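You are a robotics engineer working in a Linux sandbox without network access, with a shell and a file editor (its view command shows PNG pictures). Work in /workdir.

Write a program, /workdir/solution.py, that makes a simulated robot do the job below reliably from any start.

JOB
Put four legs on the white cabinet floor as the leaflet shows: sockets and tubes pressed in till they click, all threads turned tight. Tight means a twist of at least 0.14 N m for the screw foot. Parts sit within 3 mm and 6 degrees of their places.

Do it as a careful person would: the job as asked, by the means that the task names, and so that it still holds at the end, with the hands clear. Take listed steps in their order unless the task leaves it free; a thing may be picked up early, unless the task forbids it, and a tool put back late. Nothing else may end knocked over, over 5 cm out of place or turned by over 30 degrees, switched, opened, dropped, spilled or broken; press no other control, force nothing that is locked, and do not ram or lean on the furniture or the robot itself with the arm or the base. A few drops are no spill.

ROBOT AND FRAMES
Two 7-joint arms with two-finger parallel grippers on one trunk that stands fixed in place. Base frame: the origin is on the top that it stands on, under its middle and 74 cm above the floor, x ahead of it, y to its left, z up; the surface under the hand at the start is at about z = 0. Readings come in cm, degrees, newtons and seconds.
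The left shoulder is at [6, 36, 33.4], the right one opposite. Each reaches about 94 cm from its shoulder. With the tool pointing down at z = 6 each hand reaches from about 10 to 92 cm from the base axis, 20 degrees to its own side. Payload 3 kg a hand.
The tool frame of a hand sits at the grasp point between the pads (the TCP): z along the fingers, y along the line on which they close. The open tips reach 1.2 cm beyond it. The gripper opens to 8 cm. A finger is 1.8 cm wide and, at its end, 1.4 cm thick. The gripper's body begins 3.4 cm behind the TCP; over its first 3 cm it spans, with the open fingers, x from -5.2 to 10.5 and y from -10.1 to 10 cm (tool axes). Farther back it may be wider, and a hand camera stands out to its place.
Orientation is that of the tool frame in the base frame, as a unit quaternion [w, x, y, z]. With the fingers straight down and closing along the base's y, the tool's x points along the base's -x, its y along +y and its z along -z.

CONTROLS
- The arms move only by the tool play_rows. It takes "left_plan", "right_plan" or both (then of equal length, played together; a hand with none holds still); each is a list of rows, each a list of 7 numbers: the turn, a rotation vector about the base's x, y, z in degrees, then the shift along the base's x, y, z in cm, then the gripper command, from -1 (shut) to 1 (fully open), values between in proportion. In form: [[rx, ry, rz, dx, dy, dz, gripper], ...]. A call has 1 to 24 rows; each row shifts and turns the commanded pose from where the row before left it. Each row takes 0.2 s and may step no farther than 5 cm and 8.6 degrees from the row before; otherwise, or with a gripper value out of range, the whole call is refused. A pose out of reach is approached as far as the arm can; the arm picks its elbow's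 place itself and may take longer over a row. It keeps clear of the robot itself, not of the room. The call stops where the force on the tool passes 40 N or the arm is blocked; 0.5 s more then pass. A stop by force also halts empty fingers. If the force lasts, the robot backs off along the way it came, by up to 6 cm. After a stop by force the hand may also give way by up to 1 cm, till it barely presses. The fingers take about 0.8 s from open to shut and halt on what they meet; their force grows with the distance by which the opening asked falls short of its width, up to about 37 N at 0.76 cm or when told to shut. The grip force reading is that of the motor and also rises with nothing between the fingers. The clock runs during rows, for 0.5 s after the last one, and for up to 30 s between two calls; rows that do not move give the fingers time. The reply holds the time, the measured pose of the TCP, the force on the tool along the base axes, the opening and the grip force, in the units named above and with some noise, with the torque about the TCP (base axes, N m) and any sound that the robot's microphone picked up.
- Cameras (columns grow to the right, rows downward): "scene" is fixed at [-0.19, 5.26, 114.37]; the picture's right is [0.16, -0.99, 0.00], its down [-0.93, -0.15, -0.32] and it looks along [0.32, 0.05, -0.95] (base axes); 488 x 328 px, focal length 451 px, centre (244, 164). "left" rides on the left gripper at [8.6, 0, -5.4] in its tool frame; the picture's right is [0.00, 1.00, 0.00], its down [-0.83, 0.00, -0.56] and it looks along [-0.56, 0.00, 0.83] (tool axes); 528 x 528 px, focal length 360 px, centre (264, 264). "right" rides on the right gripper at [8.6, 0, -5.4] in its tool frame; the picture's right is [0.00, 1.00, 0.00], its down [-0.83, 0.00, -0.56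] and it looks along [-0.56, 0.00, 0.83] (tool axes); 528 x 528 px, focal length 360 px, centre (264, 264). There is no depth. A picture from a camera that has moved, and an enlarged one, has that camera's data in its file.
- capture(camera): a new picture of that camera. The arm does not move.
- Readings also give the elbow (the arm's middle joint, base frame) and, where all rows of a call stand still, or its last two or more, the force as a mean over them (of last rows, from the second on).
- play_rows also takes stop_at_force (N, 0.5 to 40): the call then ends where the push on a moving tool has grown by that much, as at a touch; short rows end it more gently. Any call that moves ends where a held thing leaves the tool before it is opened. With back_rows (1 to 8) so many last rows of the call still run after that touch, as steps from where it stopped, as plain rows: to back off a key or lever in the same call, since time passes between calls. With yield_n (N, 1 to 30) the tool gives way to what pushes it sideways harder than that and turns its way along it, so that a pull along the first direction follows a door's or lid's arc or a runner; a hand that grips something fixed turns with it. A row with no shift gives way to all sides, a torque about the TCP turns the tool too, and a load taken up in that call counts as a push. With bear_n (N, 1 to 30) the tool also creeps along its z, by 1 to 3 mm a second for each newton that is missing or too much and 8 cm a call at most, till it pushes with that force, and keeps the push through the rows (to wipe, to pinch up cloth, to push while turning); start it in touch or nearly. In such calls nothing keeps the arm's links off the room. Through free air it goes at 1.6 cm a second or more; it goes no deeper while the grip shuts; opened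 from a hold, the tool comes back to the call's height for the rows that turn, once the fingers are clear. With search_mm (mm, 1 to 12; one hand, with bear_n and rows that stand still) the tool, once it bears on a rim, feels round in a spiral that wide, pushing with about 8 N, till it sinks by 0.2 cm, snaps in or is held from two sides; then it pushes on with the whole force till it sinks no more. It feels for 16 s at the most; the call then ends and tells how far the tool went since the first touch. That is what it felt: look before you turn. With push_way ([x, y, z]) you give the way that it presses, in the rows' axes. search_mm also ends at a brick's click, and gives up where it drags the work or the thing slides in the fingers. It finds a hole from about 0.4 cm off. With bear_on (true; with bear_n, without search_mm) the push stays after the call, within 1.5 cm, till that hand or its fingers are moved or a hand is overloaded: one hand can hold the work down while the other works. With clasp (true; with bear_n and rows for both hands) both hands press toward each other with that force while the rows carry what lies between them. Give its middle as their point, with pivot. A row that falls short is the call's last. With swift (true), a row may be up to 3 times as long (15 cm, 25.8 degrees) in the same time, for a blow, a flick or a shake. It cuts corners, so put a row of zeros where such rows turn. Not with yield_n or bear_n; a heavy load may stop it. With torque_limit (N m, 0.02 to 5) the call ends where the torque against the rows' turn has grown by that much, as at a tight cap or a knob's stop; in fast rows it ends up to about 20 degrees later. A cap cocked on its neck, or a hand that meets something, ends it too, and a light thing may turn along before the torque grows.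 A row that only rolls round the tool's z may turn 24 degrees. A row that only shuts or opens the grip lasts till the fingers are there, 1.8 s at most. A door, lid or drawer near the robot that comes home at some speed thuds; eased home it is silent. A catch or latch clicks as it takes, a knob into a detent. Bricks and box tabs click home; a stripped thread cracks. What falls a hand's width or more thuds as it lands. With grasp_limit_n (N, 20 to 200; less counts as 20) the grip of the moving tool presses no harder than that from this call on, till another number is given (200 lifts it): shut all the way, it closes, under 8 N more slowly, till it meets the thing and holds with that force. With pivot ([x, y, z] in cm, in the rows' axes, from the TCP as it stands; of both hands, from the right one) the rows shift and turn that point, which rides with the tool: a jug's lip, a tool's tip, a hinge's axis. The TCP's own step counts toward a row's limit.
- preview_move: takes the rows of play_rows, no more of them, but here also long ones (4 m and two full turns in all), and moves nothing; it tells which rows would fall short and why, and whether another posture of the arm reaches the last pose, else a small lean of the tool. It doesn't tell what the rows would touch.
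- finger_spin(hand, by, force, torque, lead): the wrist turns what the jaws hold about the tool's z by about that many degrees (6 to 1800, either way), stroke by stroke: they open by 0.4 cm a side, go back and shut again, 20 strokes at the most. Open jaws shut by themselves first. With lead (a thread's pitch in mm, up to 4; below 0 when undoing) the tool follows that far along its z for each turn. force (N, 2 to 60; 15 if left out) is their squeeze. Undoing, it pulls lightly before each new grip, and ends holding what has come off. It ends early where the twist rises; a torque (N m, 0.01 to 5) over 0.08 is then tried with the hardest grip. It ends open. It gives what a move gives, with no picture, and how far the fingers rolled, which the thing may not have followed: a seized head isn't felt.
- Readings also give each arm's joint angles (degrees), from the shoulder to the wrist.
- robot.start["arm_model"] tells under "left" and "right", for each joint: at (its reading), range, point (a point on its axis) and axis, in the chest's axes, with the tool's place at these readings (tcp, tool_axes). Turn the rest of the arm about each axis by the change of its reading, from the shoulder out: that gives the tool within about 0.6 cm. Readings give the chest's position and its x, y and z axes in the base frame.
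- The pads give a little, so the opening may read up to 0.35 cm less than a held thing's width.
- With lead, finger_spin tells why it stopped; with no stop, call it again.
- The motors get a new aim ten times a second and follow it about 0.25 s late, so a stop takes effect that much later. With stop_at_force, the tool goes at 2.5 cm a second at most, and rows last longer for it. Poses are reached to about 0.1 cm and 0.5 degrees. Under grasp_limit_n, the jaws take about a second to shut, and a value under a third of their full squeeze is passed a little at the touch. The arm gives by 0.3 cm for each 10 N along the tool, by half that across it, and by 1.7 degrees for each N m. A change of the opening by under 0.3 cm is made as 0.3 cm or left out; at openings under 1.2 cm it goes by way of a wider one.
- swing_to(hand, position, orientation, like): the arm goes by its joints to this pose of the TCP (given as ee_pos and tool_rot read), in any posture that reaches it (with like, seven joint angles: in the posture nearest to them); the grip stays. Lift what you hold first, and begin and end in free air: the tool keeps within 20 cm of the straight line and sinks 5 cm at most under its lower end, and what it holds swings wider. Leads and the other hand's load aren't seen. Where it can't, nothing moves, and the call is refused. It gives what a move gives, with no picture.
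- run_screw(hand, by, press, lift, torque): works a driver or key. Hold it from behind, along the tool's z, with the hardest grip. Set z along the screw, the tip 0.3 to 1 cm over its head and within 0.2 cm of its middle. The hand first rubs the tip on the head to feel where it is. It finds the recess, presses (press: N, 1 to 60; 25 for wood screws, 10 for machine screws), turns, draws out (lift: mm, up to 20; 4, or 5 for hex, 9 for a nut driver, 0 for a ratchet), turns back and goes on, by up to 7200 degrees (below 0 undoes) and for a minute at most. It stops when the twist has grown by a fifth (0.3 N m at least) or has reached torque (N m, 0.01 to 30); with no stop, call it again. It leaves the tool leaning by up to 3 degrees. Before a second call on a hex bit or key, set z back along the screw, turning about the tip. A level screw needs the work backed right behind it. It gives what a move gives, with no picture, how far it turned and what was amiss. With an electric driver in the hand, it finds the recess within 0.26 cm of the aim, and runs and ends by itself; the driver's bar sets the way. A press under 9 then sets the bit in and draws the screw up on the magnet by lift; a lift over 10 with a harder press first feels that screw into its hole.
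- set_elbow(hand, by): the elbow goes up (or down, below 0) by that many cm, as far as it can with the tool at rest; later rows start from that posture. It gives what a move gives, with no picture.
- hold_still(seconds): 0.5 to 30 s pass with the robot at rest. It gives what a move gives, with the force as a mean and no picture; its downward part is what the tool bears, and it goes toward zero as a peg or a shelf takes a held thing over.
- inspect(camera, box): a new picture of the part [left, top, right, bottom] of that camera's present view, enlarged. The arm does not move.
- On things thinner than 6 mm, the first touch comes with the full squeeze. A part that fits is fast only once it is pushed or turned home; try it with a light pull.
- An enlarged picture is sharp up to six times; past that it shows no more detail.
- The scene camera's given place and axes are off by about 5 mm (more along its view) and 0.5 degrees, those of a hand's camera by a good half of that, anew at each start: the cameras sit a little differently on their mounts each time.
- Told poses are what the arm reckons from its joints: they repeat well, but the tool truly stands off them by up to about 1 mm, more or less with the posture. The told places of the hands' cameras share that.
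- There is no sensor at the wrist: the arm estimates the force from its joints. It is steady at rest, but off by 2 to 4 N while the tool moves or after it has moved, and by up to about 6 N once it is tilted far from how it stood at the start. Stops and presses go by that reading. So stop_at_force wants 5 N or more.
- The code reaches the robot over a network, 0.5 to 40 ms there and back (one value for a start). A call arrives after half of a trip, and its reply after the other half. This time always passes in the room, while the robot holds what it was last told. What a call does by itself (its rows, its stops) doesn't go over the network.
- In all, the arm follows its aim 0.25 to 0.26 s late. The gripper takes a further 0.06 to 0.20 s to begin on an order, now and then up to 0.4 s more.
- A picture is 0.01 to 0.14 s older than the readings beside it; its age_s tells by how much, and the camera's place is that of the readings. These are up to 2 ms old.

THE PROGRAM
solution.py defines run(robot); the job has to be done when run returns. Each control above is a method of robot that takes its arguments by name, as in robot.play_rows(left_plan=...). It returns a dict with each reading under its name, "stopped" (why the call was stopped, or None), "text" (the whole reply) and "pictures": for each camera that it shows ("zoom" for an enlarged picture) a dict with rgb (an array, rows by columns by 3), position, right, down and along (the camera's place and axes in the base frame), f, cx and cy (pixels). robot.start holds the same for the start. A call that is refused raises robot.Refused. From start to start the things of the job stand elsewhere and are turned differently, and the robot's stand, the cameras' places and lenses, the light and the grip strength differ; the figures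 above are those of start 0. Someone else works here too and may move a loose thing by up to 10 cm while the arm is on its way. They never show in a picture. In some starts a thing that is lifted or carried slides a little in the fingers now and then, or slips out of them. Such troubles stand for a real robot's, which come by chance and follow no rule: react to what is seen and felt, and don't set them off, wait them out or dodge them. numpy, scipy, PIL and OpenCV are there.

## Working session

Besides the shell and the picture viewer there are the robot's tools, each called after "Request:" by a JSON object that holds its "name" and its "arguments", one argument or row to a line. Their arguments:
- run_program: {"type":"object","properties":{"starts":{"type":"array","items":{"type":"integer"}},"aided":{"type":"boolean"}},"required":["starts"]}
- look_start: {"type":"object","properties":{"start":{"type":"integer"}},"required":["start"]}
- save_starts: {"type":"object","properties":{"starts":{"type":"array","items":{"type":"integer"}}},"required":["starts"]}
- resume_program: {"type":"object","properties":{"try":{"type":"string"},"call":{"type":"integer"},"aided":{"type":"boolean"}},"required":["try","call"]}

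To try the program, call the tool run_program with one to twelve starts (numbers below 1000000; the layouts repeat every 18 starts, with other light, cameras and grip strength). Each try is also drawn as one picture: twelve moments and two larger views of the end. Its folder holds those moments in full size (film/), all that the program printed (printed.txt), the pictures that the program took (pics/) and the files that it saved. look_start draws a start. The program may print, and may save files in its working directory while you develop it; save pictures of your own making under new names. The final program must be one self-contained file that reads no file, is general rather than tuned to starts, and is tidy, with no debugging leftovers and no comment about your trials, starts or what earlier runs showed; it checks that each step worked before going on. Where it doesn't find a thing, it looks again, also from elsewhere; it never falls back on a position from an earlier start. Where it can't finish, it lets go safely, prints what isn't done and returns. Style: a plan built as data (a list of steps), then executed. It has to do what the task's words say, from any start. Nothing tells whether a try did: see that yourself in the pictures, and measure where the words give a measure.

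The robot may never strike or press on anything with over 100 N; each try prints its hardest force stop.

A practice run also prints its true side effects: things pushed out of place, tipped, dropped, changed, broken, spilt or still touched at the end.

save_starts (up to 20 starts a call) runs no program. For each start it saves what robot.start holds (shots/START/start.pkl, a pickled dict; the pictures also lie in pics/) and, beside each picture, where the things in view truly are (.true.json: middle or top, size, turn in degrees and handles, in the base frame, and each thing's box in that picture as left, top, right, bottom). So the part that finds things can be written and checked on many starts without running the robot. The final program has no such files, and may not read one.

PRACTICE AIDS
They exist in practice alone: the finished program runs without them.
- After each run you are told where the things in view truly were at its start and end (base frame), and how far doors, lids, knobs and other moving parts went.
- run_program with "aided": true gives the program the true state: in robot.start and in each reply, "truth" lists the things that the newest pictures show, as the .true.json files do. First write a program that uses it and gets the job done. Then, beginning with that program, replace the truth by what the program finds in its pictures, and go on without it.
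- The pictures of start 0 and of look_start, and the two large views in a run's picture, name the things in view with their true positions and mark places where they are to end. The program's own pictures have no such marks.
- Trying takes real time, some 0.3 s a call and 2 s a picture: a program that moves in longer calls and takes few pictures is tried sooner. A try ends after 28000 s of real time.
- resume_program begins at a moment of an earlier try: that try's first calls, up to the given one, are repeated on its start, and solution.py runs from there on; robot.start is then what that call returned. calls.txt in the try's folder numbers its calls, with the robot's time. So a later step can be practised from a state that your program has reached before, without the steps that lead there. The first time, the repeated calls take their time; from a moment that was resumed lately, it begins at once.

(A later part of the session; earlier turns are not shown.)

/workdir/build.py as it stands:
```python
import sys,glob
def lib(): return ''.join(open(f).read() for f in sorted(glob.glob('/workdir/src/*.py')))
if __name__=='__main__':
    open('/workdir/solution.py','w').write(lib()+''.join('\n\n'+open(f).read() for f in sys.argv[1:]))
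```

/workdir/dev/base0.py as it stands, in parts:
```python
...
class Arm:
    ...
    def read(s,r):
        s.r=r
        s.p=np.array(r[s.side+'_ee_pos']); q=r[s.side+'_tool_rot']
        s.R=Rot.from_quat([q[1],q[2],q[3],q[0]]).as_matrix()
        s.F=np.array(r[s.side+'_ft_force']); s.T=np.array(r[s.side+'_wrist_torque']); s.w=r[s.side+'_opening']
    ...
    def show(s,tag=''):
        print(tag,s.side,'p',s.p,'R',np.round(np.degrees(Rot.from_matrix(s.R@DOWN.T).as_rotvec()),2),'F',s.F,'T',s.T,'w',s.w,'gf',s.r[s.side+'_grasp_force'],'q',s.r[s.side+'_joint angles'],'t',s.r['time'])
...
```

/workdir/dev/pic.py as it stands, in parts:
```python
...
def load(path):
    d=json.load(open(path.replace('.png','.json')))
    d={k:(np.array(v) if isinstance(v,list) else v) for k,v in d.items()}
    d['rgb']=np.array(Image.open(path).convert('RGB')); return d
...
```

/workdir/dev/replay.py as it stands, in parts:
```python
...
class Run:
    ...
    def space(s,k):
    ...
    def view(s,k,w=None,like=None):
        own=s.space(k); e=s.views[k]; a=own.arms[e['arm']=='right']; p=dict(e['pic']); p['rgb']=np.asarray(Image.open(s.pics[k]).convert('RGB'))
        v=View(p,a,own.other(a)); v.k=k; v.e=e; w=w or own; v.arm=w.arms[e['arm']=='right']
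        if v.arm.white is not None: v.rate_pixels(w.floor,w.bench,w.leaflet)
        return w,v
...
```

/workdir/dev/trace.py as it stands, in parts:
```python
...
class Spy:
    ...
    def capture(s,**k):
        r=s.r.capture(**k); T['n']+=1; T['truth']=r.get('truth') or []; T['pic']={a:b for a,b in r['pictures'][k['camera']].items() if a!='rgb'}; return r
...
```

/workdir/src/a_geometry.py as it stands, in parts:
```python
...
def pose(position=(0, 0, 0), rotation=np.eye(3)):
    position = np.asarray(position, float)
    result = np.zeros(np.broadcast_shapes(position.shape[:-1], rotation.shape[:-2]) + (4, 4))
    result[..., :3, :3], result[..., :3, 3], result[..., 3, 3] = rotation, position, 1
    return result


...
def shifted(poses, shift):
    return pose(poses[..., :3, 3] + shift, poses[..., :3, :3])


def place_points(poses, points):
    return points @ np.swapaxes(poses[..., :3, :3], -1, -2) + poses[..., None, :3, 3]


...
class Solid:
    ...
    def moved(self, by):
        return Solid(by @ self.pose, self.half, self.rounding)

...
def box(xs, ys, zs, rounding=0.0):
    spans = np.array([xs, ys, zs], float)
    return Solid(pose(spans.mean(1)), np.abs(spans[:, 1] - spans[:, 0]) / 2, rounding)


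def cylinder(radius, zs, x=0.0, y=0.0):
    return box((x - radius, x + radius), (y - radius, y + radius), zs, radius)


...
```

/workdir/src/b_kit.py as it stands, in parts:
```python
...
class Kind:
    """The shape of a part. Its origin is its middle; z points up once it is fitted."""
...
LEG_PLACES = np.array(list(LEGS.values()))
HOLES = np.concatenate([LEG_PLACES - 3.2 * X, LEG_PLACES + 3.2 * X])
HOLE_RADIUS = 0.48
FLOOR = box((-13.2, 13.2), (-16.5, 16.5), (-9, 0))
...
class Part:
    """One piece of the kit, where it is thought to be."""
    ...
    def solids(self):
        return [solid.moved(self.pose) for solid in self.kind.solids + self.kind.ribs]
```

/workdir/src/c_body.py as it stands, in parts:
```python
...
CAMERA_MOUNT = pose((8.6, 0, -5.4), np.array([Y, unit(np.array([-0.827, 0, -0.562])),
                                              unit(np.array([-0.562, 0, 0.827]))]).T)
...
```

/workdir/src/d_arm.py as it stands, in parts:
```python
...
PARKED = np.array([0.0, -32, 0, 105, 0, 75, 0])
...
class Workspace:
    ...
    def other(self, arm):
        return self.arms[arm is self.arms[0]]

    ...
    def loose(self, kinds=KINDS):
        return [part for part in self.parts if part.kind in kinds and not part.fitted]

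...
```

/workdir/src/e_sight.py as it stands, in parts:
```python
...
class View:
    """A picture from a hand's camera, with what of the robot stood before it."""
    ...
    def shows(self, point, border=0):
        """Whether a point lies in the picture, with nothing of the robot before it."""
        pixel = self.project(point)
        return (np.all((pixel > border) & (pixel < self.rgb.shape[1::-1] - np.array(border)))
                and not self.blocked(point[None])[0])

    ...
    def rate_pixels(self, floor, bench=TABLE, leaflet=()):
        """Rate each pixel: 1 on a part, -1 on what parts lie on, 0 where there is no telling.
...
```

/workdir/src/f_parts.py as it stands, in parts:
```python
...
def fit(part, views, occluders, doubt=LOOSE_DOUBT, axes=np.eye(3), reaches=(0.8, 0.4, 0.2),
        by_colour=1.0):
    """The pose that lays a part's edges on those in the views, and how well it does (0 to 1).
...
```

View /workdir/pics/m1.png

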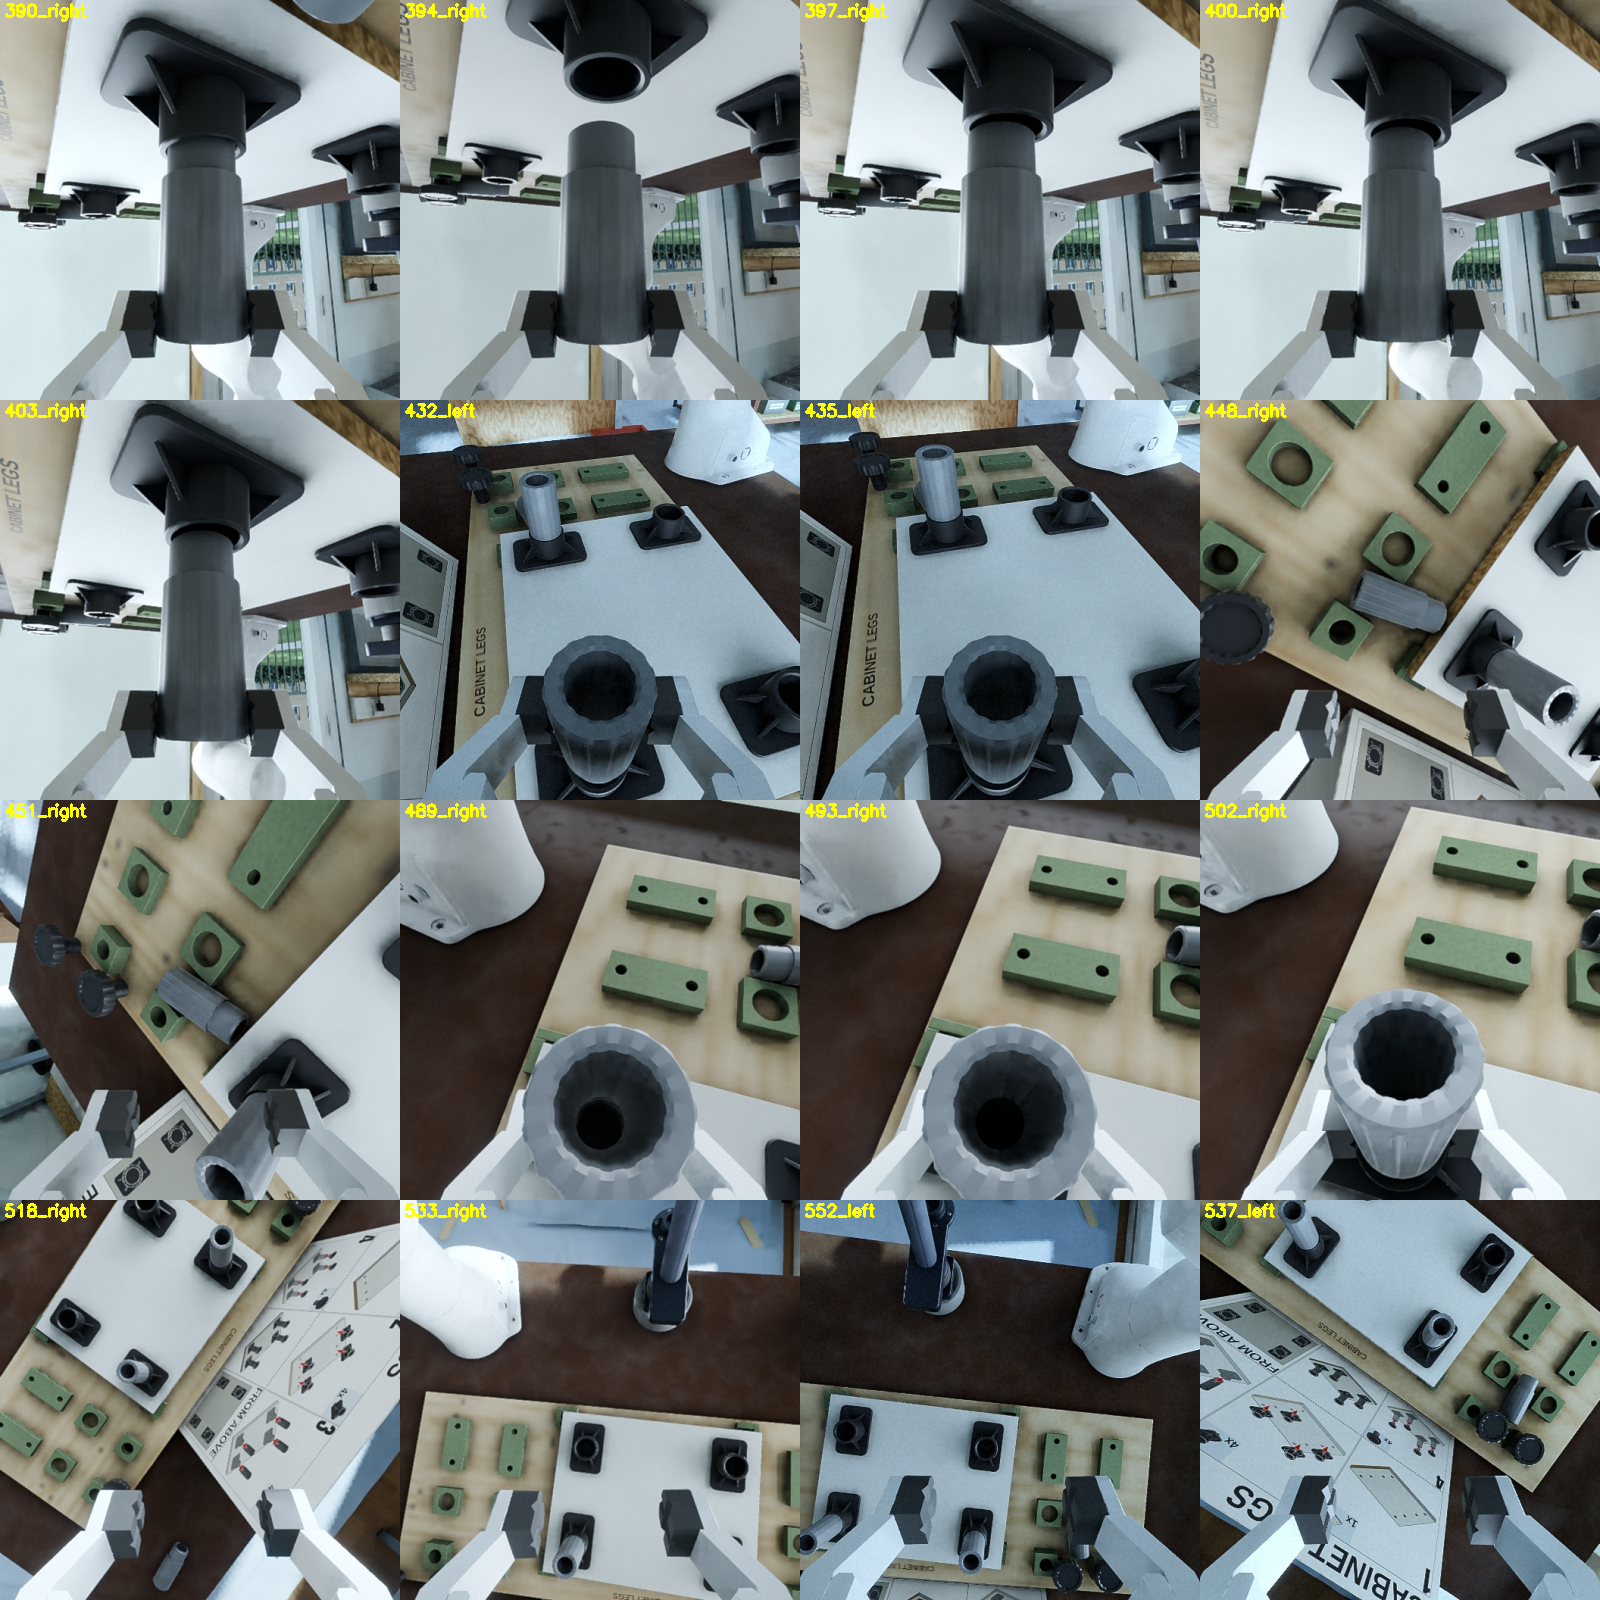

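```bash
cd /workdir; python build.py dev/trace.py; tail -3 solution.py | cut -c1-100
```

```text
    finally:
        pickle.dump(dict(start={k:v for k,v in robot.start.items() if k!='pictures'},views=T['views'
```

Request:
{"name": "run_program", "arguments": {
  "starts": [242,244,245,248],
  "aided": true
}}

```text
start 242: the program ran to its end; ended at 1569 s after 750 calls; force stops 2, the hardest at 42 N; side effects: none; picture: runs/043_start242/film.png
truly, at the start (base frame, cm): leg socket middle [28.0, 26.5, 3.8], turned -90.0 degrees; leg socket middle [36.0, 47.2, 2.0], turned 95.0 degrees; leg socket middle [18.6, -23.0, 2.8], turned 66.0 degrees; leg socket middle [27.4, -40.0, 2.9], turned -179.0 degrees; leg tube middle [40.6, 30.9, 3.2], turned -81.0 degrees; leg tube middle [46.4, 44.6, 3.2], turned 105.0 degrees; leg tube middle [41.7, -18.9, 3.2], turned -166.0 degrees; leg tube middle [42.9, -37.7, 3.2], turned 9.0 degrees; screw foot middle [47.2, 29.8, 3.8], turned -19.0 degrees; screw foot middle [46.7, 37.0, 3.8], turned -90.0 degrees; screw foot middle [49.9, -29.6, 3.8], turned 95.0 degrees; screw foot middle [51.6, -39.8, 3.8], turned 57.0 degrees; leg leaflet middle [63.2, 4.9, 13.3], turned -90.0 degrees; leg kit board middle [35.5, 2.0, 1.8], turned -90.0 degrees; cabinet floor middle [33.7, 2.0, 2.4], turned -90.0 degrees
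truly, at the end (base frame, cm): leg socket middle [41.2, -9.5, 4.3], turned -90.0 degrees; leg socket middle [41.2, 13.5, 4.3], turned 90.0 degrees; leg socket middle [26.2, 13.5, 4.3], turned -90.0 degrees; leg socket middle [26.2, -9.5, 4.3], turned 90.0 degrees; leg tube middle [26.2, 13.5, 8.3], turned 151.0 degrees; leg tube middle [41.2, 13.5, 8.3], turned 74.0 degrees; leg tube middle [26.2, -9.5, 8.3], turned 135.0 degrees; leg tube middle [41.2, -9.5, 8.3], turned -91.0 degrees; screw foot middle [26.2, -9.5, 11.7], turned 67.0 degrees; screw foot middle [26.2, 13.5, 11.7], turned -174.0 degrees; screw foot middle [41.2, 13.5, 11.7], turned 155.0 degrees; screw foot middle [41.2, -9.5, 11.7], turned 132.0 degrees
Setback in "screw in the near left foot": the foot cannot be put down as it is held.
Setback in "screw in the near left foot": the foot slipped out of the fingers.
All four legs are fitted and tight.

start 244: the program ran to its end; ended at 1556 s after 761 calls; force stops 0; side effects: none; picture: runs/043_start244/film.png
truly, at the start (base frame, cm): leg socket middle [28.0, 26.5, 3.8], turned -90.0 degrees; leg socket middle [28.0, 37.0, 3.8], turned -90.0 degrees; leg socket middle [26.2, -43.1, 2.0], turned 89.0 degrees; leg socket middle [19.0, -33.1, 2.8], turned -130.0 degrees; leg tube middle [38.0, 26.5, 5.6], turned -90.0 degrees; leg tube middle [26.5, 44.3, 3.2], turned 127.0 degrees; leg tube middle [44.4, -27.1, 3.2], turned -122.0 degrees; leg tube middle [48.5, -40.4, 3.2], turned 80.0 degrees; screw foot middle [46.8, 31.8, 3.8], turned 125.0 degrees; screw foot middle [46.9, 40.9, 3.8], turned -149.0 degrees; screw foot middle [46.4, -19.2, 3.8], turned -1.0 degrees; screw foot middle [39.5, -39.5, 3.8],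 turned 165.0 degrees; leg leaflet middle [63.7, -0.4, 13.3], turned -90.0 degrees; cabinet floor middle [33.7, 2.0, 2.4], turned -90.0 degrees; leg kit board middle [35.5, 2.0, 1.8], turned -90.0 degrees
truly, at the end (base frame, cm): leg socket middle [41.2, -9.5, 4.3], turned -90.0 degrees; leg socket middle [41.2, 13.5, 4.3], turned -90.0 degrees; leg socket middle [26.2, 13.5, 4.3], turned 90.0 degrees; leg socket middle [26.2, -9.5, 4.3], turned -90.0 degrees; leg tube middle [41.2, -9.5, 8.3], turned -60.0 degrees; leg tube middle [26.2, 13.5, 8.3], turned -60.0 degrees; leg tube middle [26.2, -9.5, 8.3], turned 45.0 degrees; leg tube middle [41.2, 13.5, 8.3], turned -60.0 degrees; screw foot middle [41.2, 13.5, 11.7], turned 125.0 degrees; screw foot middle [26.2, -9.5, 11.7], turned 138.0 degrees; screw foot middle [41.2, -9.5, 11.7], turned 19.0 degrees; screw foot middle [26.2, 13.5, 11.7], turned -88.0 degrees
Setback in "screw in the near right foot": the foot cannot be put down as it is held.
All four legs are fitted and tight.

start 245: the program ran to its end; ended at 1875 s after 871 calls; force stops 0; side effects: none; picture: runs/043_start245/film.png
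truly, at the start (base frame, cm): leg socket middle [28.0, 26.5, 3.8], turned -90.0 degrees; leg socket middle [28.0, 37.0, 3.8], turned -90.0 degrees; leg socket middle [36.0, -41.7, 2.8], turned 42.0 degrees; leg socket middle [24.3, -35.5, 3.8], turned -143.0 degrees; leg tube middle [38.0, 26.5, 5.6], turned -90.0 degrees; leg tube middle [27.2, 45.3, 3.2], turned -171.0 degrees; leg tube middle [19.6, -20.2, 3.2], turned 116.0 degrees; screw foot middle [47.8, 32.9, 3.8], turned -146.0 degrees; screw foot middle [47.4, 54.6, 2.3], turned 173.0 degrees; screw foot middle [49.9, -26.9, 3.8], turned 22.0 degrees; screw foot middle [42.1, -30.8, 3.8], turned 93.0 degrees; leg leaflet middle [65.1, 2.4, 13.3], turned -89.0 degrees; cabinet floor middle [33.7, 2.0, 2.4], turned -90.0 degrees; leg kit board middle [35.5, 2.0, 1.8], turned -90.0 degrees
truly, at the end (base frame, cm): leg socket middle [41.2, -9.5, 4.3], turned -90.0 degrees; leg socket middle [26.2, 13.5, 4.3], turned -90.0 degrees; leg socket middle [41.2, 13.5, 4.3], turned 90.0 degrees; leg socket middle [26.2, -9.5, 4.3], turned 90.0 degrees; leg tube middle [41.2, -9.5, 8.3], turned -60.0 degrees; leg tube middle [26.2, 13.5, 8.3], turned -15.0 degrees; leg tube middle [26.2, -9.5, 8.3], turned 33.0 degrees; leg tube middle [41.2, 13.5, 8.3], turned 97.0 degrees; screw foot middle [26.2, 13.5, 11.7], turned -145.0 degrees; screw foot middle [26.2, -9.5, 11.7], turned 131.0 degrees; screw foot middle [41.2, -9.5, 11.7], turned 38.0 degrees; screw foot middle [41.2, 13.5, 11.7], turned 80.0 degrees
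Setback in "press in the near right tube": a tube no longer lies where it was seen.
Setback in "press in the near right tube": no free way was found for the left arm.
All four legs are fitted and tight.

start 248: the program ran to its end; ended at 1629 s after 793 calls; force stops 0; side effects: none; picture: runs/043_start248/film.png
truly, at the start (base frame, cm): leg socket middle [28.0, 36.5, 3.8], turned -90.0 degrees; leg socket middle [40.5, 55.5, 2.8], turned 54.0 degrees; leg socket middle [35.0, -32.1, 2.8], turned -25.0 degrees; leg socket middle [19.5, -23.4, 3.6], turned -7.0 degrees; leg tube middle [38.0, 36.5, 5.6], turned -90.0 degrees; leg tube middle [38.0, -12.5, 5.6], turned -90.0 degrees; leg tube middle [51.2, -27.8, 3.2], turned -54.0 degrees; screw foot middle [46.7, 36.5, 3.8], turned -90.0 degrees; screw foot middle [50.6, 51.4, 3.8], turned -4.0 degrees; screw foot middle [47.6, -15.6, 3.8], turned 58.0 degrees; screw foot middle [43.8, -33.6, 1.9], turned -179.0 degrees; leg leaflet middle [65.4, 12.9, 13.3], turned -93.0 degrees; cabinet floor middle [33.7, 12.0, 2.4], turned -90.0 degrees; leg kit board middle [35.5, 12.0, 1.8], turned -90.0 degrees
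truly, at the end (base frame, cm): leg socket middle [26.2, 23.5, 4.3], turned -90.0 degrees; leg socket middle [41.2, 0.5, 4.3], turned -90.0 degrees; leg socket middle [41.2, 23.5, 4.3], turned -90.0 degrees; leg socket middle [26.2, 0.5, 4.3], turned -90.0 degrees; leg tube middle [41.2, 23.5, 8.3], turned -120.0 degrees; leg tube middle [26.2, 23.5, 8.3], turned 14.0 degrees; leg tube middle [41.2, 0.5, 8.3], turned -90.0 degrees; leg tube middle [26.2, 0.5, 8.3], turned -75.0 degrees; screw foot middle [41.2, 23.5, 11.7], turned -103.0 degrees; screw foot middle [26.2, 0.5, 11.7], turned -94.0 degrees; screw foot middle [41.2, 0.5, 11.7], turned -20.0 degrees; screw foot middle [26.2, 23.5, 11.7], turned -12.0 degrees
Setback in "press in the near left tube": the tube slipped out of the fingers.
Setback in "screw in the far right foot": the foot slipped out of the fingers.
All four legs are fitted and tight.
```

```bash
cd /workdir; cat > solution.py <<'E'
def run(robot):
    s=robot.start
    print({k:v for k,v in s.items() if k.startswith('right_') and 'joint' not in k or k in('time','stopped')})
    for c in ('right','scene'):
        r=robot.capture(camera=c)
        for t in r['truth']:
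            if 'foot' not in t['name'] and 'leaflet' not in t['name']: print(c,t['name'],t['centre'],t.get('tilt'))
E
```

```text
(no output)
```

Request:
{"name": "resume_program", "arguments": {
  "try": "042_start242",
  "call": 346,
  "aided": true
}}

```text
start 242: the program ran to its end; ended at 555 s after 2 calls; force stops 0; side effects: plinth tube4 is still touched; picture: runs/044_start242/film.png
truly, at the start (base frame, cm): leg socket middle [28.0, 26.5, 3.8], turned -90.0 degrees; leg socket middle [36.0, 47.2, 2.0], turned 95.0 degrees; leg socket middle [18.6, -23.0, 2.8], turned 66.0 degrees; leg socket middle [27.4, -40.0, 2.9], turned -179.0 degrees; leg tube middle [40.6, 30.9, 3.2], turned -81.0 degrees; leg tube middle [46.4, 44.6, 3.2], turned 105.0 degrees; leg tube middle [41.7, -18.9, 3.2], turned -166.0 degrees; leg tube middle [42.9, -37.7, 3.2], turned 9.0 degrees; screw foot middle [47.2, 29.8, 3.8], turned -19.0 degrees; screw foot middle [46.7, 37.0, 3.8], turned -90.0 degrees; screw foot middle [49.9, -29.6, 3.8], turned 95.0 degrees; screw foot middle [51.6, -39.8, 3.8], turned 57.0 degrees; leg leaflet middle [63.2, 4.9, 13.3], turned -90.0 degrees; leg kit board middle [35.5, 2.0, 1.8], turned -90.0 degrees; cabinet floor middle [33.7, 2.0, 2.4], turned -90.0 degrees
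truly, at the end (base frame, cm): leg socket middle [41.2, -9.5, 4.3], turned -90.0 degrees; leg socket middle [41.2, 13.5, 4.3], turned 90.0 degrees; leg socket middle [26.2, 13.5, 4.3], turned -90.0 degrees; leg socket middle [26.2, -9.5, 4.3], turned 90.0 degrees; leg tube middle [40.6, 30.9, 3.2], turned -81.0 degrees; leg tube middle [46.4, 44.6, 3.2], turned 105.0 degrees; leg tube middle [41.9, -19.6, 3.2], turned -166.0 degrees; leg tube middle [41.4, -9.7, 9.7], turned -90.0 degrees; screw foot middle [47.2, 29.8, 3.8], turned -19.0 degrees; screw foot middle [46.7, 37.0, 3.8], turned -90.0 degrees; cabinet floor middle [33.7, 2.0, 2.4], turned -90.0 degrees; leg kit board middle [35.5, 2.0, 1.8], turned -90.0 degrees; leg leaflet middle [63.2, 4.9, 13.3], turned -90.0 degrees
{'stopped': "stopped in row 11 (right hand): the force on the tool changed by as much as was asked; the commanded pose now lies on the row's line, as far along as the tool got", 'time': 555.0, 'right_ee_pos': [41.9, -10.57, 13.38], 'right_tool_rot': [-0.186, 0.801, -0.463, -0.331], 'right_ft_force': [0.3, -0.2, 1.1], 'right_wrist_torque': [-0.15, 0.06, 0.23], 'right_opening': 3.34, 'right_grasp_force': 41.7, 'right_elbow': [19.21, -32.31, 62.99]}
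right leg socket [41.2, -9.5, 4.3] 0
right leg socket [41.2, 13.5, 4.3] 0
right leg socket [26.2, 13.5, 4.3] 0
right leg socket [26.2, -9.5, 4.3] 0
right leg tube [40.6, 30.9, 3.2] 90
right leg tube [46.4, 44.6, 3.2] 89
right leg tube [41.9, -19.6, 3.2] 90
right leg tube [41.4, -9.7, 9.7] 5
right cabinet floor [33.7, 2.0, 2.4] 0
right leg kit board [35.5, 2.0, 1.8] 0
scene leg socket [41.2, -9.5, 4.3] 0
scene leg socket [41.2, 13.5, 4.3] 0
scene leg socket [26.2, 13.5, 4.3] 0
scene leg socket [26.2, -9.5, 4.3] 0
scene leg tube [40.6, 30.9, 3.2] 90
scene leg tube [46.4, 44.6, 3.2] 89
scene leg tube [41.9, -19.6, 3.2] 90
scene leg tube [41.4, -9.7, 9.7] 5
scene cabinet floor [33.7, 2.0, 2.4] 0
scene leg kit board [35.5, 2.0, 1.8] 0
```

Request:
{"name": "resume_program", "arguments": {
  "try": "042_start242",
  "call": 349,
  "aided": true
}}

```text
start 242: the program ran to its end; ended at 559 s after 2 calls; force stops 0; side effects: plinth tube4 is still touched; picture: runs/045_start242/film.png
truly, at the start (base frame, cm): leg socket middle [28.0, 26.5, 3.8], turned -90.0 degrees; leg socket middle [36.0, 47.2, 2.0], turned 95.0 degrees; leg socket middle [18.6, -23.0, 2.8], turned 66.0 degrees; leg socket middle [27.4, -40.0, 2.9], turned -179.0 degrees; leg tube middle [40.6, 30.9, 3.2], turned -81.0 degrees; leg tube middle [46.4, 44.6, 3.2], turned 105.0 degrees; leg tube middle [41.7, -18.9, 3.2], turned -166.0 degrees; leg tube middle [42.9, -37.7, 3.2], turned 9.0 degrees; screw foot middle [47.2, 29.8, 3.8], turned -19.0 degrees; screw foot middle [46.7, 37.0, 3.8], turned -90.0 degrees; screw foot middle [49.9, -29.6, 3.8], turned 95.0 degrees; screw foot middle [51.6, -39.8, 3.8], turned 57.0 degrees; leg leaflet middle [63.2, 4.9, 13.3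], turned -90.0 degrees; leg kit board middle [35.5, 2.0, 1.8], turned -90.0 degrees; cabinet floor middle [33.7, 2.0, 2.4], turned -90.0 degrees
truly, at the end (base frame, cm): leg socket middle [41.1, -9.8, 5.4], turned -90.0 degrees; leg socket middle [41.2, 13.2, 4.5], turned 90.0 degrees; leg socket middle [26.2, 13.3, 4.6], turned -90.0 degrees; leg socket middle [26.1, -9.7, 5.4], turned 90.0 degrees; leg tube middle [40.6, 30.9, 3.2], turned -81.0 degrees; leg tube middle [46.4, 44.6, 3.2], turned 105.0 degrees; leg tube middle [41.9, -19.6, 3.2], turned -166.0 degrees; leg tube middle [41.4, -9.8, 13.9], turned -90.0 degrees; screw foot middle [47.2, 29.8, 3.8], turned -19.0 degrees; screw foot middle [46.7, 37.0, 3.8], turned -90.0 degrees; screw foot middle [49.9, -29.6, 3.8], turned 95.0 degrees; cabinet floor middle [33.6, 1.7, 3.1], turned -90.0 degrees; leg kit board middle [35.5, 2.0, 1.8], turned -90.0 degrees; leg leaflet middle [63.2, 4.9, 13.3], turned -90.0 degrees
{'stopped': None, 'time': 558.6, 'right_ee_pos': [41.92, -10.58, 17.52], 'right_tool_rot': [-0.186, 0.801, -0.463, -0.332], 'right_ft_force': [2.3, -0.2, 0.5], 'right_wrist_torque': [-0.18, 0.19, 0.36], 'right_opening': 3.34, 'right_grasp_force': 41.7, 'right_elbow': [16.01, -32.81, 64.29]}
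right leg socket [41.1, -9.8, 5.4] 2
right leg socket [41.2, 13.2, 4.5] 2
right leg socket [26.2, 13.3, 4.6] 2
right leg socket [26.1, -9.7, 5.4] 2
right leg tube [40.6, 30.9, 3.2] 90
right leg tube [46.4, 44.6, 3.2] 89
right leg tube [41.9, -19.6, 3.2] 90
right leg tube [41.4, -9.8, 13.9] 5
right cabinet floor [33.6, 1.7, 3.1] 2
right leg kit board [35.5, 2.0, 1.8] 0
scene leg socket [41.1, -9.8, 5.4] 2
scene leg socket [41.2, 13.2, 4.5] 2
scene leg socket [26.2, 13.3, 4.6] 2
scene leg socket [26.1, -9.7, 5.4] 2
scene leg tube [40.6, 30.9, 3.2] 90
scene leg tube [46.4, 44.6, 3.2] 89
scene leg tube [41.9, -19.6, 3.2] 90
scene leg tube [41.4, -9.8, 13.9] 5
scene cabinet floor [33.6, 1.7, 3.1] 2
scene leg kit board [35.5, 2.0, 1.8] 0
```

```bash
cd /workdir; python build.py; python - <<'E'
import glob,re,collections
C=collections.Counter(); show=[]
for f in sorted(glob.glob('/workdir/runs/0[34]*/log.txt')):
    if int(f.split('/')[-2][:3])<36: continue
    L=open(f).read().splitlines(); seg=None
    for l in L:
        if 'pick_up ->' in l: seg=[]
        if 'pick_up' in l and '->' not in l: g=l
        if seg is not None:
            seg.append(l)
            if 'put_in ->' in l or 'SETBACK' in l:
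                pushes=sum(bool(re.search(r'play_r \[6\]',x)) for x in seg); search=sum('play_r [10, 4]' in x for x in seg)
                kind=re.search('socket|tube|foot',g)[0]
                C[kind,'search%d'%search,'ok' if 'put_in ->' in l else 'SB']+=1
                if search>1 or 'did not go' in l: show.append((f.split('/')[-2],g.split('pick_up')[1][:110],search,l[7:100].strip()))
                seg=None
for k in sorted(C): print(k,C[k])
for s in show: print(*s)
E
```

```text
Traceback (most recent call last):
  File "<stdin>", line 13, in <module>
TypeError: 'NoneType' object is not subscriptable
```

```bash
cd /workdir; cat > t_retry.py <<'E'
import glob,re,collections,sys
C=collections.Counter(); show=[]
for f in sorted(glob.glob('/workdir/runs/0[345]*/log.txt')):
    if int(f.split('/')[-2][:3])<int(sys.argv[1]): continue
    L=open(f).read().splitlines(); seg=None
    for l in L:
        if re.search(r'pick_up (left|right)',l): g=l; seg=[] if ' fit ' in l else None
        if seg is not None:
            seg.append(l)
            if 'put_in ->' in l or 'SETBACK' in l:
                search=sum('play_r [10, 4]' in x for x in seg)
                kind=re.search('socket|tube|foot',g)[0]
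                C[kind,'search%d'%search,'ok' if 'put_in ->' in l else 'SB']+=1
                if search>1 or 'did not go' in l: show.append((f.split('/')[-2],g.split('pick_up')[1][:110],search,l[7:60].strip()))
                seg=None
for k in sorted(C): print(k,C[k])
for s in show: print(*s)
E
python t_retry.py 36
```

```text
('foot', 'search0', 'SB') 12
('foot', 'search0', 'ok') 109
('foot', 'search1', 'SB') 1
('foot', 'search1', 'ok') 89
('socket', 'search0', 'SB') 1
('socket', 'search0', 'ok') 76
('socket', 'search1', 'ok') 126
('socket', 'search2', 'ok') 1
('socket', 'search3', 'ok') 1
('tube', 'search0', 'SB') 6
('tube', 'search0', 'ok') 86
('tube', 'search1', 'ok') 115
('tube', 'search3', 'ok') 1
038_start154  left tube [59.59 47.66  1.67] t90 q0.80 fit c4.4 w3.4 z2.0 s-0.0 p60 slant30 o5.6 3 put_in -> (True, 'tube [26.15 -9.47  8.3 ] t0 q0.80
039_start170  left socket [ 18.48 -23.04   2.8 ] t20 q0.92 fit c3.5 w3.9 z1.4 s0.0 p-30 slant19 o6.1 3 put_in -> (True, 'socket [26.14 13.57  4.37] t0 q0.
041_start239  left socket [29.73 44.9   2.9 ] t15 q0.92 fit c4.6 w3.9 z1.4 s0.0 p15 slant29 o6.1 2 put_in -> (True, 'socket [41.2  13.53  4.37] t0 q0.
```

```bash
cd /workdir; cat dev/resume.py; grep -l "no click" runs/0[34]*/printed.txt; cat > t_floor.py <<'E'
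exec(open('/workdir/dev/replay.py').read())
np.set_printoptions(suppress=True,precision=2,linewidth=200)
def assembly(space):
    face = box(*np.outer(FLOOR.half[:2], (-1, 1)), (-0.01, 0))
    holes = [cylinder(HOLE_RADIUS, (-0.01, 0), x, y) for x, y, _ in HOLES]
    fitted = [solid.moved(pose((part.middle - space.floor[:3, 3]) @ space.floor[:3, :3]))
              for part in space.parts if part.fitted for solid in part.kind.solids[:2]]
    return Kind('floor', [face, *holes, *fitted], round=False)
DOUBT=np.array([2,2,.5,.03,.03,.05])
def measure(w,views,verbose=False):
    kind=assembly(w); t0=time.time()
    views=[v for v in views if v.shows(w.floor[:3,3])]
    occ=[s for p in w.loose() for s in p.solids()]
    res=[]
    for s in shifted(w.floor,1.8*np.array([(x,y,0) for x in(0,-1,1) for y in (0,-1,1)])):
        res.append(fit(Part(kind,s),views,occ,DOUBT,reaches=(1.2,0.6,0.3),by_colour=0))
        if verbose: print('    ',(res[-1][0]-w.floor)[:3,3],'%.2f'%res[-1][1])
    P,q=max(res,key=lambda r:r[1])
    print('  n',len(views),'q%.2f'%q,'first %.2f'%res[0][1],(place_points(P,LEG_PLACES)-place_points(w.floor,LEG_PLACES)).tolist() and ' '.join(str(x) for x in place_points(P,LEG_PLACES)-place_points(w.floor,LEG_PLACES)),'%.1fs'%(time.time()-t0),flush=True)
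def plain(run,ns,w):
    out=[]
    for n in ns:
        f=glob.glob(f'runs/{run}/pics/{n:03d}_*.png')[0]; p=json.load(open(f[:-3]+'json')); p['rgb']=np.asarray(Image.open(f).convert('RGB'))
        a=w.arms['right' in f]; R=np.array([p[k] for k in('right','down','along')]).T
        a.tool=pose(p['position'],Rotation.from_matrix(R).as_matrix())@np.linalg.inv(CAMERA_MOUNT); a.opening=8; a.joints=PARKED; w.other(a).joints=PARKED
        v=View(p,a,w.other(a)); v.rate_pixels(w.floor,w.bench,w.leaflet); out.append(v)
    return out
if __name__=='__main__':
  if sys.argv[1]=='242':
    r=Run('043_start242')
    for nf,ns in (((3,0),[281,284,287,290,293,296,301,304,307,310,313,316]),((4,2),[518,521,524,527,530,533,537,540,543,546,549,552]),((4,2),[626,629,632,635,638,641,645,649,652,655,658,661]),((4,2),[959,962,965,968,971,974,978,981,984,987,990,993])):
        k=next(i for i,e in enumerate(r.views) if sum(p[2] for p in e['state']['parts'])==sum(nf)); w=r.space(k)
        for a in w.arms: a.load=None
        measure(w,plain('042_start242',ns,w),True)
  else:
    for name in sys.argv[1:]:
        r=Run(name); print(name)
        for l in open(r.path+'/log.txt'):
            if 'note_parts -> views' in l:
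                ks=eval(l.split('views')[1]); w=r.space(ks[-1])
                if w.arms[0].white is None: w=r.space(ks[-1]+1)
                measure(w,[r.view(k,w)[1] for k in ks])
E
OMP_NUM_THREADS=1 python t_floor.py 242
```

```text
# resume helper: rebuild the workspace from a saved view state and go on with the plan
def restore(robot):
    d=min(STATES,key=lambda d:abs(d['t']-robot.start['time']))
    for key in ('arm_model','chest position'):
        if key not in robot.start: robot.start[key]=d['start'][key]
    st=d['state']; w=Workspace(robot); S=lambda v:v and Solid(*v)
    w.floor=st['floor']; w.bench=S(st['bench']); w.screen=S(st['screen']); w.furniture=[S(v) for v in st['furniture']]; w.leaflet=[S(v) for v in st['leaflet']]; w.misses=list(st['misses'])
    w.parts=[Part([q for q in KINDS if q.name==n][0],P.copy(),f,q) for n,P,f,q in st['parts']]
    for a,e in zip(w.arms,st['arms']):
        for key in('camera_error','white','hold','grip','gripped'): setattr(a,key,e[key])
        a.load=None if e['load'] is None else w.parts[e['load']]
    return w
     [-0.01 -0.17  0.84] 0.92
     [ 0.03 -1.42  0.65] 0.45
     [0.01 1.89 0.81] 0.47
     [-1.45 -0.19  0.85] 0.54
     [-1.61 -1.51 -0.92] 0.29
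     [-1.57  2.01 -0.14] 0.28
     [ 1.58 -0.18  0.85] 0.40
     [ 1.73 -1.51 -0.47] 0.14
     [1.63 2.   0.68] 0.12
  n 4 q0.92 first 0.92 [-0.01 -0.17  1.04] [-0.01 -0.18  0.23] [-0.01 -0.17  0.65] [-0.   -0.16  1.46] 1.5s
     [-0.01 -0.07 -0.28] 0.35
     [ 0.15 -1.41  0.65] 0.58
     [0.01 1.71 0.33] 0.29
     [-1.66 -0.05 -0.53] 0.11
     [-1.53 -1.41  0.84] 0.37
     [-1.59  1.49  0.69] 0.04
     [ 1.86 -0.3   0.68] 0.55
     [ 1.81 -1.45  0.73] 1.13
     [1.91 1.95 0.81] 0.46
  n 4 q1.13 first 0.35 [ 1.59 -1.58  0.31] [ 2.02 -1.6   1.02] [ 2.03 -1.31  1.14] [ 1.59 -1.3   0.43] 1.9s
     [-0.03 -0.09 -0.29] 0.33
     [ 0.12 -1.44  0.6 ] 0.48
     [0.03 1.74 0.45] 0.26
     [-1.57 -0.05 -0.34] 0.11
     [-1.59 -1.42  0.92] 0.32
     [-1.59  1.62  0.73] 0.03
     [ 1.85 -0.36  0.65] 0.61
     [ 1.81 -1.48  0.72] 1.11
     [1.87 2.13 0.77] 0.52
  n 4 q1.11 first 0.33 [ 1.6  -1.6   0.32] [ 2.02 -1.62  0.99] [ 2.02 -1.35  1.11] [ 1.61 -1.34  0.44] 1.9s
     [ 0.01  0.12 -0.08] 0.34
     [ 0.19 -1.44  0.74] 0.61
     [0.06 1.72 0.39] 0.29
     [-1.66  0.21 -0.43] 0.13
     [-1.58 -1.42  0.84] 0.37
     [-1.57  1.42  0.39] 0.04
     [ 1.9  -0.23  0.82] 0.58
     [ 1.85 -1.46  0.72] 1.19
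     [1.95 1.85 0.95] 0.44
  n 5 q1.19 first 0.34 [ 1.62 -1.6   0.27] [ 2.09 -1.61  1.07] [ 2.09 -1.31  1.17] [ 1.62 -1.3   0.38] 2.3s
```

```bash
cd /workdir; OMP_NUM_THREADS=1 python t_floor.py 041_start230 041_start236 041_start241 041_start232 041_start237 043_start242 043_start244 043_start245 043_start248; grep -n "capture" runs/042_start242/calls.txt | awk -F: 'NR>=50 && NR<=125 {printf "%s; ", $2}' | sed 's/ s capture//g'; ls runs/042_start242/pics/*.png | sed 's/.*\///' | grep -v ^000 | sort -n | awk 'NR>=50 && NR<=125 {printf "%s ", $0}' | sed 's/.png//g'
cat > solution.py <<'E'
def run(robot):
    r=robot.capture(camera='scene')
    for t in r['truth']:
        if 'socket' in t['name'] or 'floor' in t['name'] or 'board' in t['name']: print(t['name'],t['centre'],t.get('tilt'),t.get('size'))
E
```

```text
041_start230
  n 10 q0.78 first 0.78 [ 0.01 -0.05  0.11] [ 0.01 -0.05  0.1 ] [ 0.01 -0.04  0.15] [ 0.01 -0.04  0.16] 2.1s
  n 3 q1.06 first 1.06 [ 0.14 -0.    0.17] [ 0.06 -0.   -0.  ] [ 0.06 -0.05  0.14] [ 0.14 -0.05  0.31] 1.5s
  n 4 q1.08 first 1.08 [0.07 0.02 0.12] [0.03 0.02 0.07] [ 0.03 -0.01  0.14] [ 0.07 -0.01  0.19] 2.2s
041_start236
  n 10 q0.75 first 0.75 [ 0.03 -0.05  0.08] [ 0.03 -0.05  0.05] [ 0.03 -0.04  0.11] [ 0.03 -0.04  0.14] 2.1s
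  n 4 q1.21 first 1.21 [ 0.09 -0.01  0.15] [ 0.05 -0.01 -0.07] [ 0.05 -0.04 -0.04] [ 0.09 -0.04  0.18] 1.9s
  n 4 q1.30 first 1.30 [ 0.04 -0.03  0.09] [ 0.01 -0.03  0.01] [ 0.01 -0.05  0.05] [ 0.04 -0.05  0.13] 2.2s
041_start241
  n 10 q0.68 first 0.68 [ 0.02 -0.09  0.06] [-0.01 -0.09  0.13] [-0.01 -0.11  0.2 ] [ 0.02 -0.11  0.13] 2.1s
  n 4 q0.89 first 0.89 [ 0.13 -0.01 -0.05] [ 0.13 -0.01 -0.17] [ 0.14 -0.01  0.16] [ 0.13 -0.    0.29] 1.8s
  n 3 q0.84 first 0.84 [ 0.13 -0.03  0.06] [ 0.12 -0.03 -0.07] [ 0.12 -0.03  0.16] [ 0.13 -0.03  0.29] 1.5s
041_start232
  n 11 q0.68 first 0.68 [-0.   -0.03  0.09] [-0.02 -0.03  0.07] [-0.02 -0.05  0.09] [-0.   -0.05  0.1 ] 2.2s
041_start237
  n 10 q0.78 first 0.78 [ 0.01 -0.06  0.05] [ 0.   -0.06  0.08] [ 0.   -0.06  0.11] [ 0.01 -0.06  0.08] 2.0s
043_start242
  n 10 q0.73 first 0.72 [ 0.01 -0.06  0.08] [ 0.01 -0.06  0.05] [ 0.01 -0.07  0.14] [ 0.01 -0.07  0.17] 2.1s
  n 4 q1.18 first 1.18 [ 0.01 -0.03  0.06] [ 0.04 -0.03  0.02] [ 0.05 -0.    0.15] [ 0.01 -0.    0.19] 2.2s
  n 3 q1.11 first 1.11 [ 0.06 -0.1   0.09] [ 0.08 -0.1   0.06] [ 0.08 -0.09  0.14] [ 0.06 -0.09  0.17] 1.5s
043_start244
  n 10 q0.71 first 0.71 [ 0.01 -0.06  0.06] [ 0.   -0.06  0.08] [ 0.   -0.06  0.12] [ 0.01 -0.06  0.1 ] 2.1s
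  n 3 q1.04 first 1.04 [ 0.04 -0.05  0.12] [ 0.01 -0.05 -0.03] [ 0.01 -0.06  0.09] [ 0.04 -0.06  0.24] 1.7s
043_start245
  n 10 q0.78 first 0.78 [ 0.01 -0.03  0.06] [ 0.01 -0.03  0.05] [ 0.01 -0.04  0.11] [ 0.01 -0.04  0.12] 2.1s
  n 4 q1.22 first 1.22 [ 0.02 -0.04  0.14] [ 0.03 -0.04  0.05] [ 0.03 -0.03  0.16] [ 0.02 -0.03  0.24] 2.0s
  n 4 q1.23 first 1.23 [ 0.05 -0.03  0.07] [ 0.03 -0.03  0.01] [ 0.03 -0.04  0.11] [ 0.05 -0.04  0.17] 2.0s
  n 4 q1.23 first 1.23 [ 0.04 -0.02  0.13] [ 0.03 -0.02  0.03] [ 0.03 -0.03  0.16] [ 0.04 -0.03  0.26] 2.2s
043_start248
  n 10 q0.76 first 0.76 [ 0.01 -0.06  0.07] [ 0.01 -0.06  0.06] [ 0.01 -0.06  0.09] [ 0.01 -0.06  0.11] 2.2s
  n 4 q1.23 first 1.23 [ 0.02 -0.01  0.06] [-0.01 -0.01  0.03] [-0.01 -0.02  0.19] [ 0.02 -0.02  0.22] 2.0s
  n 3 q1.25 first 1.25 [-0.   -0.02  0.11] [-0.   -0.02  0.07] [-0.   -0.02  0.09] [-0.   -0.02  0.13] 1.7s
237 387.6; 245 401.6; 248 404.7; 251 407.8; 254 411.2; 257 413.9; 260 416.6; 264 422.6; 267 426.0; 270 429.1; 273 431.6; 276 434.3; 279 436.9; 283 453.5; 286 457.3; 290 462.4; 300 479.9; 303 482.7; 316 510.0; 319 513.2; 324 520.9; 336 539.0; 339 542.2; 348 556.0; 352 560.8; 355 563.9; 358 566.1; 361 568.4; 372 599.4; 375 603.2; 379 610.4; 388 626.5; 391 629.3; 403 651.3; 406 654.6; 411 663.5; 420 678.9; 427 691.6; 430 694.3; 434 700.1; 443 718.5; 446 721.3; 455 737.2; 460 747.0; 463 752.9; 470 766.4; 473 769.1; 476 772.5; 479 775.8; 482 778.2; 485 781.5; 489 787.2; 492 790.0; 495 792.3; 498 795.2; 501 797.7; 504 800.3; 508 818.9; 511 822.3; 515 827.6; 526 847.6; 529 851.0; 535 872.4; 539 877.1; 542 880.4; 548 901.6; 552 906.2; 555 909.6; 561 930.9; 568 943.9; 575 956.7; 578 959.8; 581 962.1; 584 965.9; 587 968.9; 590 971.4; 272_left 281_left 284_left 287_left 290_left 293_left 296_left 301_right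 304_right 307_right 310_right 313_right 316_right 321_left 324_left 328_left 339_left 342_left 356_right 359_right 364_right 377_right 380_right 390_right 394_right 397_right 400_right 403_right 415_left 418_left 422_left 432_left 435_left 448_right 451_right 456_right 465_right 473_right 476_right 480_right 489_right 493_right 502_right 507_right 510_right 518_right 521_right 524_right 527_right 530_right 533_right 537_left 540_left 543_left 546_left 549_left 552_left 557_right 560_right 564_right 575_right 578_right 585_right 589_right 592_right 598_right 602_right 605_right 612_right 619_right 626_right 629_right 632_right 635_right 638_right 641_right 
```

Request:
{"name": "resume_program", "arguments": {
  "try": "042_start242",
  "call": 279,
  "aided": true
}}

```text
start 242: the program ran to its end; ended at 437 s after 1 calls; force stops 0; side effects: none; picture: runs/046_start242/film.png
truly, at the start (base frame, cm): leg socket middle [28.0, 26.5, 3.8], turned -90.0 degrees; leg socket middle [36.0, 47.2, 2.0], turned 95.0 degrees; leg socket middle [18.6, -23.0, 2.8], turned 66.0 degrees; leg socket middle [27.4, -40.0, 2.9], turned -179.0 degrees; leg tube middle [40.6, 30.9, 3.2], turned -81.0 degrees; leg tube middle [46.4, 44.6, 3.2], turned 105.0 degrees; leg tube middle [41.7, -18.9, 3.2], turned -166.0 degrees; leg tube middle [42.9, -37.7, 3.2], turned 9.0 degrees; screw foot middle [47.2, 29.8, 3.8], turned -19.0 degrees; screw foot middle [46.7, 37.0, 3.8], turned -90.0 degrees; screw foot middle [49.9, -29.6, 3.8], turned 95.0 degrees; screw foot middle [51.6, -39.8, 3.8], turned 57.0 degrees; leg leaflet middle [63.2, 4.9, 13.3], turned -90.0 degrees; leg kit board middle [35.5, 2.0, 1.8], turned -90.0 degrees; cabinet floor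 middle [33.7, 2.0, 2.4], turned -90.0 degrees
truly, at the end (base frame, cm): leg socket middle [41.2, -9.6, 5.4], turned -90.0 degrees; leg socket middle [41.2, 13.4, 4.5], turned 90.0 degrees; leg socket middle [26.2, 13.4, 4.6], turned -90.0 degrees; leg socket middle [59.8, 37.9, 2.1], turned 150.0 degrees; leg tube middle [40.6, 30.9, 3.2], turned -81.0 degrees; leg tube middle [46.4, 44.6, 3.2], turned 105.0 degrees; leg tube middle [41.9, -19.6, 3.2], turned -166.0 degrees; leg tube middle [42.9, -37.7, 3.2], turned 9.0 degrees; screw foot middle [47.2, 29.8, 3.8], turned -19.0 degrees; screw foot middle [46.7, 37.0, 3.8], turned -90.0 degrees; screw foot middle [49.9, -29.6, 3.8], turned 95.0 degrees; screw foot middle [51.6, -39.8, 3.8], turned 57.0 degrees; cabinet floor middle [33.7, 1.9, 3.1], turned -90.0 degrees; leg kit board middle [35.5, 2.0, 1.8], turned -90.0 degrees
leg socket [41.2, -9.6, 5.4] 2 [5.2, 8.2, 4.2]
leg socket [41.2, 13.4, 4.5] 2 [5.2, 8.2, 4.2]
leg socket [26.2, 13.4, 4.6] 2 [5.2, 8.2, 4.2]
leg socket [59.8, 37.9, 2.1] 0 [5.2, 8.2, 4.2]
cabinet floor [33.7, 1.9, 3.1] 2 [33.0, 26.4, 1.8]
leg kit board [35.5, 2.0, 1.8] 0 [86.0, 33.0, 3.5]
```

Request:
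{"name": "resume_program", "arguments": {
  "try": "042_start242",
  "call": 504,
  "aided": true
}}

```text
start 242: the program ran to its end; ended at 797 s after 1 calls; force stops 1, the hardest at 43 N; side effects: none; picture: runs/047_start242/film.png
truly, at the start (base frame, cm): leg socket middle [28.0, 26.5, 3.8], turned -90.0 degrees; leg socket middle [36.0, 47.2, 2.0], turned 95.0 degrees; leg socket middle [18.6, -23.0, 2.8], turned 66.0 degrees; leg socket middle [27.4, -40.0, 2.9], turned -179.0 degrees; leg tube middle [40.6, 30.9, 3.2], turned -81.0 degrees; leg tube middle [46.4, 44.6, 3.2], turned 105.0 degrees; leg tube middle [41.7, -18.9, 3.2], turned -166.0 degrees; leg tube middle [42.9, -37.7, 3.2], turned 9.0 degrees; screw foot middle [47.2, 29.8, 3.8], turned -19.0 degrees; screw foot middle [46.7, 37.0, 3.8], turned -90.0 degrees; screw foot middle [49.9, -29.6, 3.8], turned 95.0 degrees; screw foot middle [51.6, -39.8, 3.8], turned 57.0 degrees; leg leaflet middle [63.2, 4.9, 13.3], turned -90.0 degrees; leg kit board middle [35.5, 2.0, 1.8], turned -90.0 degrees; cabinet floor middle [33.7, 2.0, 2.4], turned -90.0 degrees
truly, at the end (base frame, cm): leg socket middle [41.1, -9.6, 5.6], turned -89.0 degrees; leg socket middle [40.8, 13.4, 4.8], turned 91.0 degrees; leg socket middle [25.8, 13.2, 5.5], turned -89.0 degrees; leg socket middle [26.1, -9.8, 6.3], turned 91.0 degrees; leg tube middle [40.6, 30.9, 3.2], turned -81.0 degrees; leg tube middle [40.9, 13.6, 8.8], turned 77.0 degrees; leg tube middle [66.1, -36.9, 4.1], turned -44.0 degrees; leg tube middle [41.3, -9.4, 9.6], turned -89.0 degrees; screw foot middle [47.2, 29.8, 3.8], turned -19.0 degrees; screw foot middle [46.7, 37.0, 3.8], turned -90.0 degrees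; screw foot middle [49.9, -29.6, 3.8], turned 95.0 degrees; screw foot middle [51.6, -39.8, 3.8], turned 57.0 degrees; cabinet floor middle [33.4, 1.8, 3.6], turned -89.0 degrees; leg kit board middle [35.5, 2.0, 1.8], turned -90.0 degrees
leg socket [41.1, -9.6, 5.6] 3 [5.2, 8.2, 4.2]
leg socket [40.8, 13.4, 4.8] 3 [5.2, 8.2, 4.2]
leg socket [25.8, 13.2, 5.5] 3 [5.2, 8.2, 4.2]
leg socket [26.1, -9.8, 6.3] 3 [5.2, 8.2, 4.2]
cabinet floor [33.4, 1.8, 3.6] 3 [33.0, 26.4, 1.8]
leg kit board [35.5, 2.0, 1.8] 0 [86.0, 33.0, 3.5]
```

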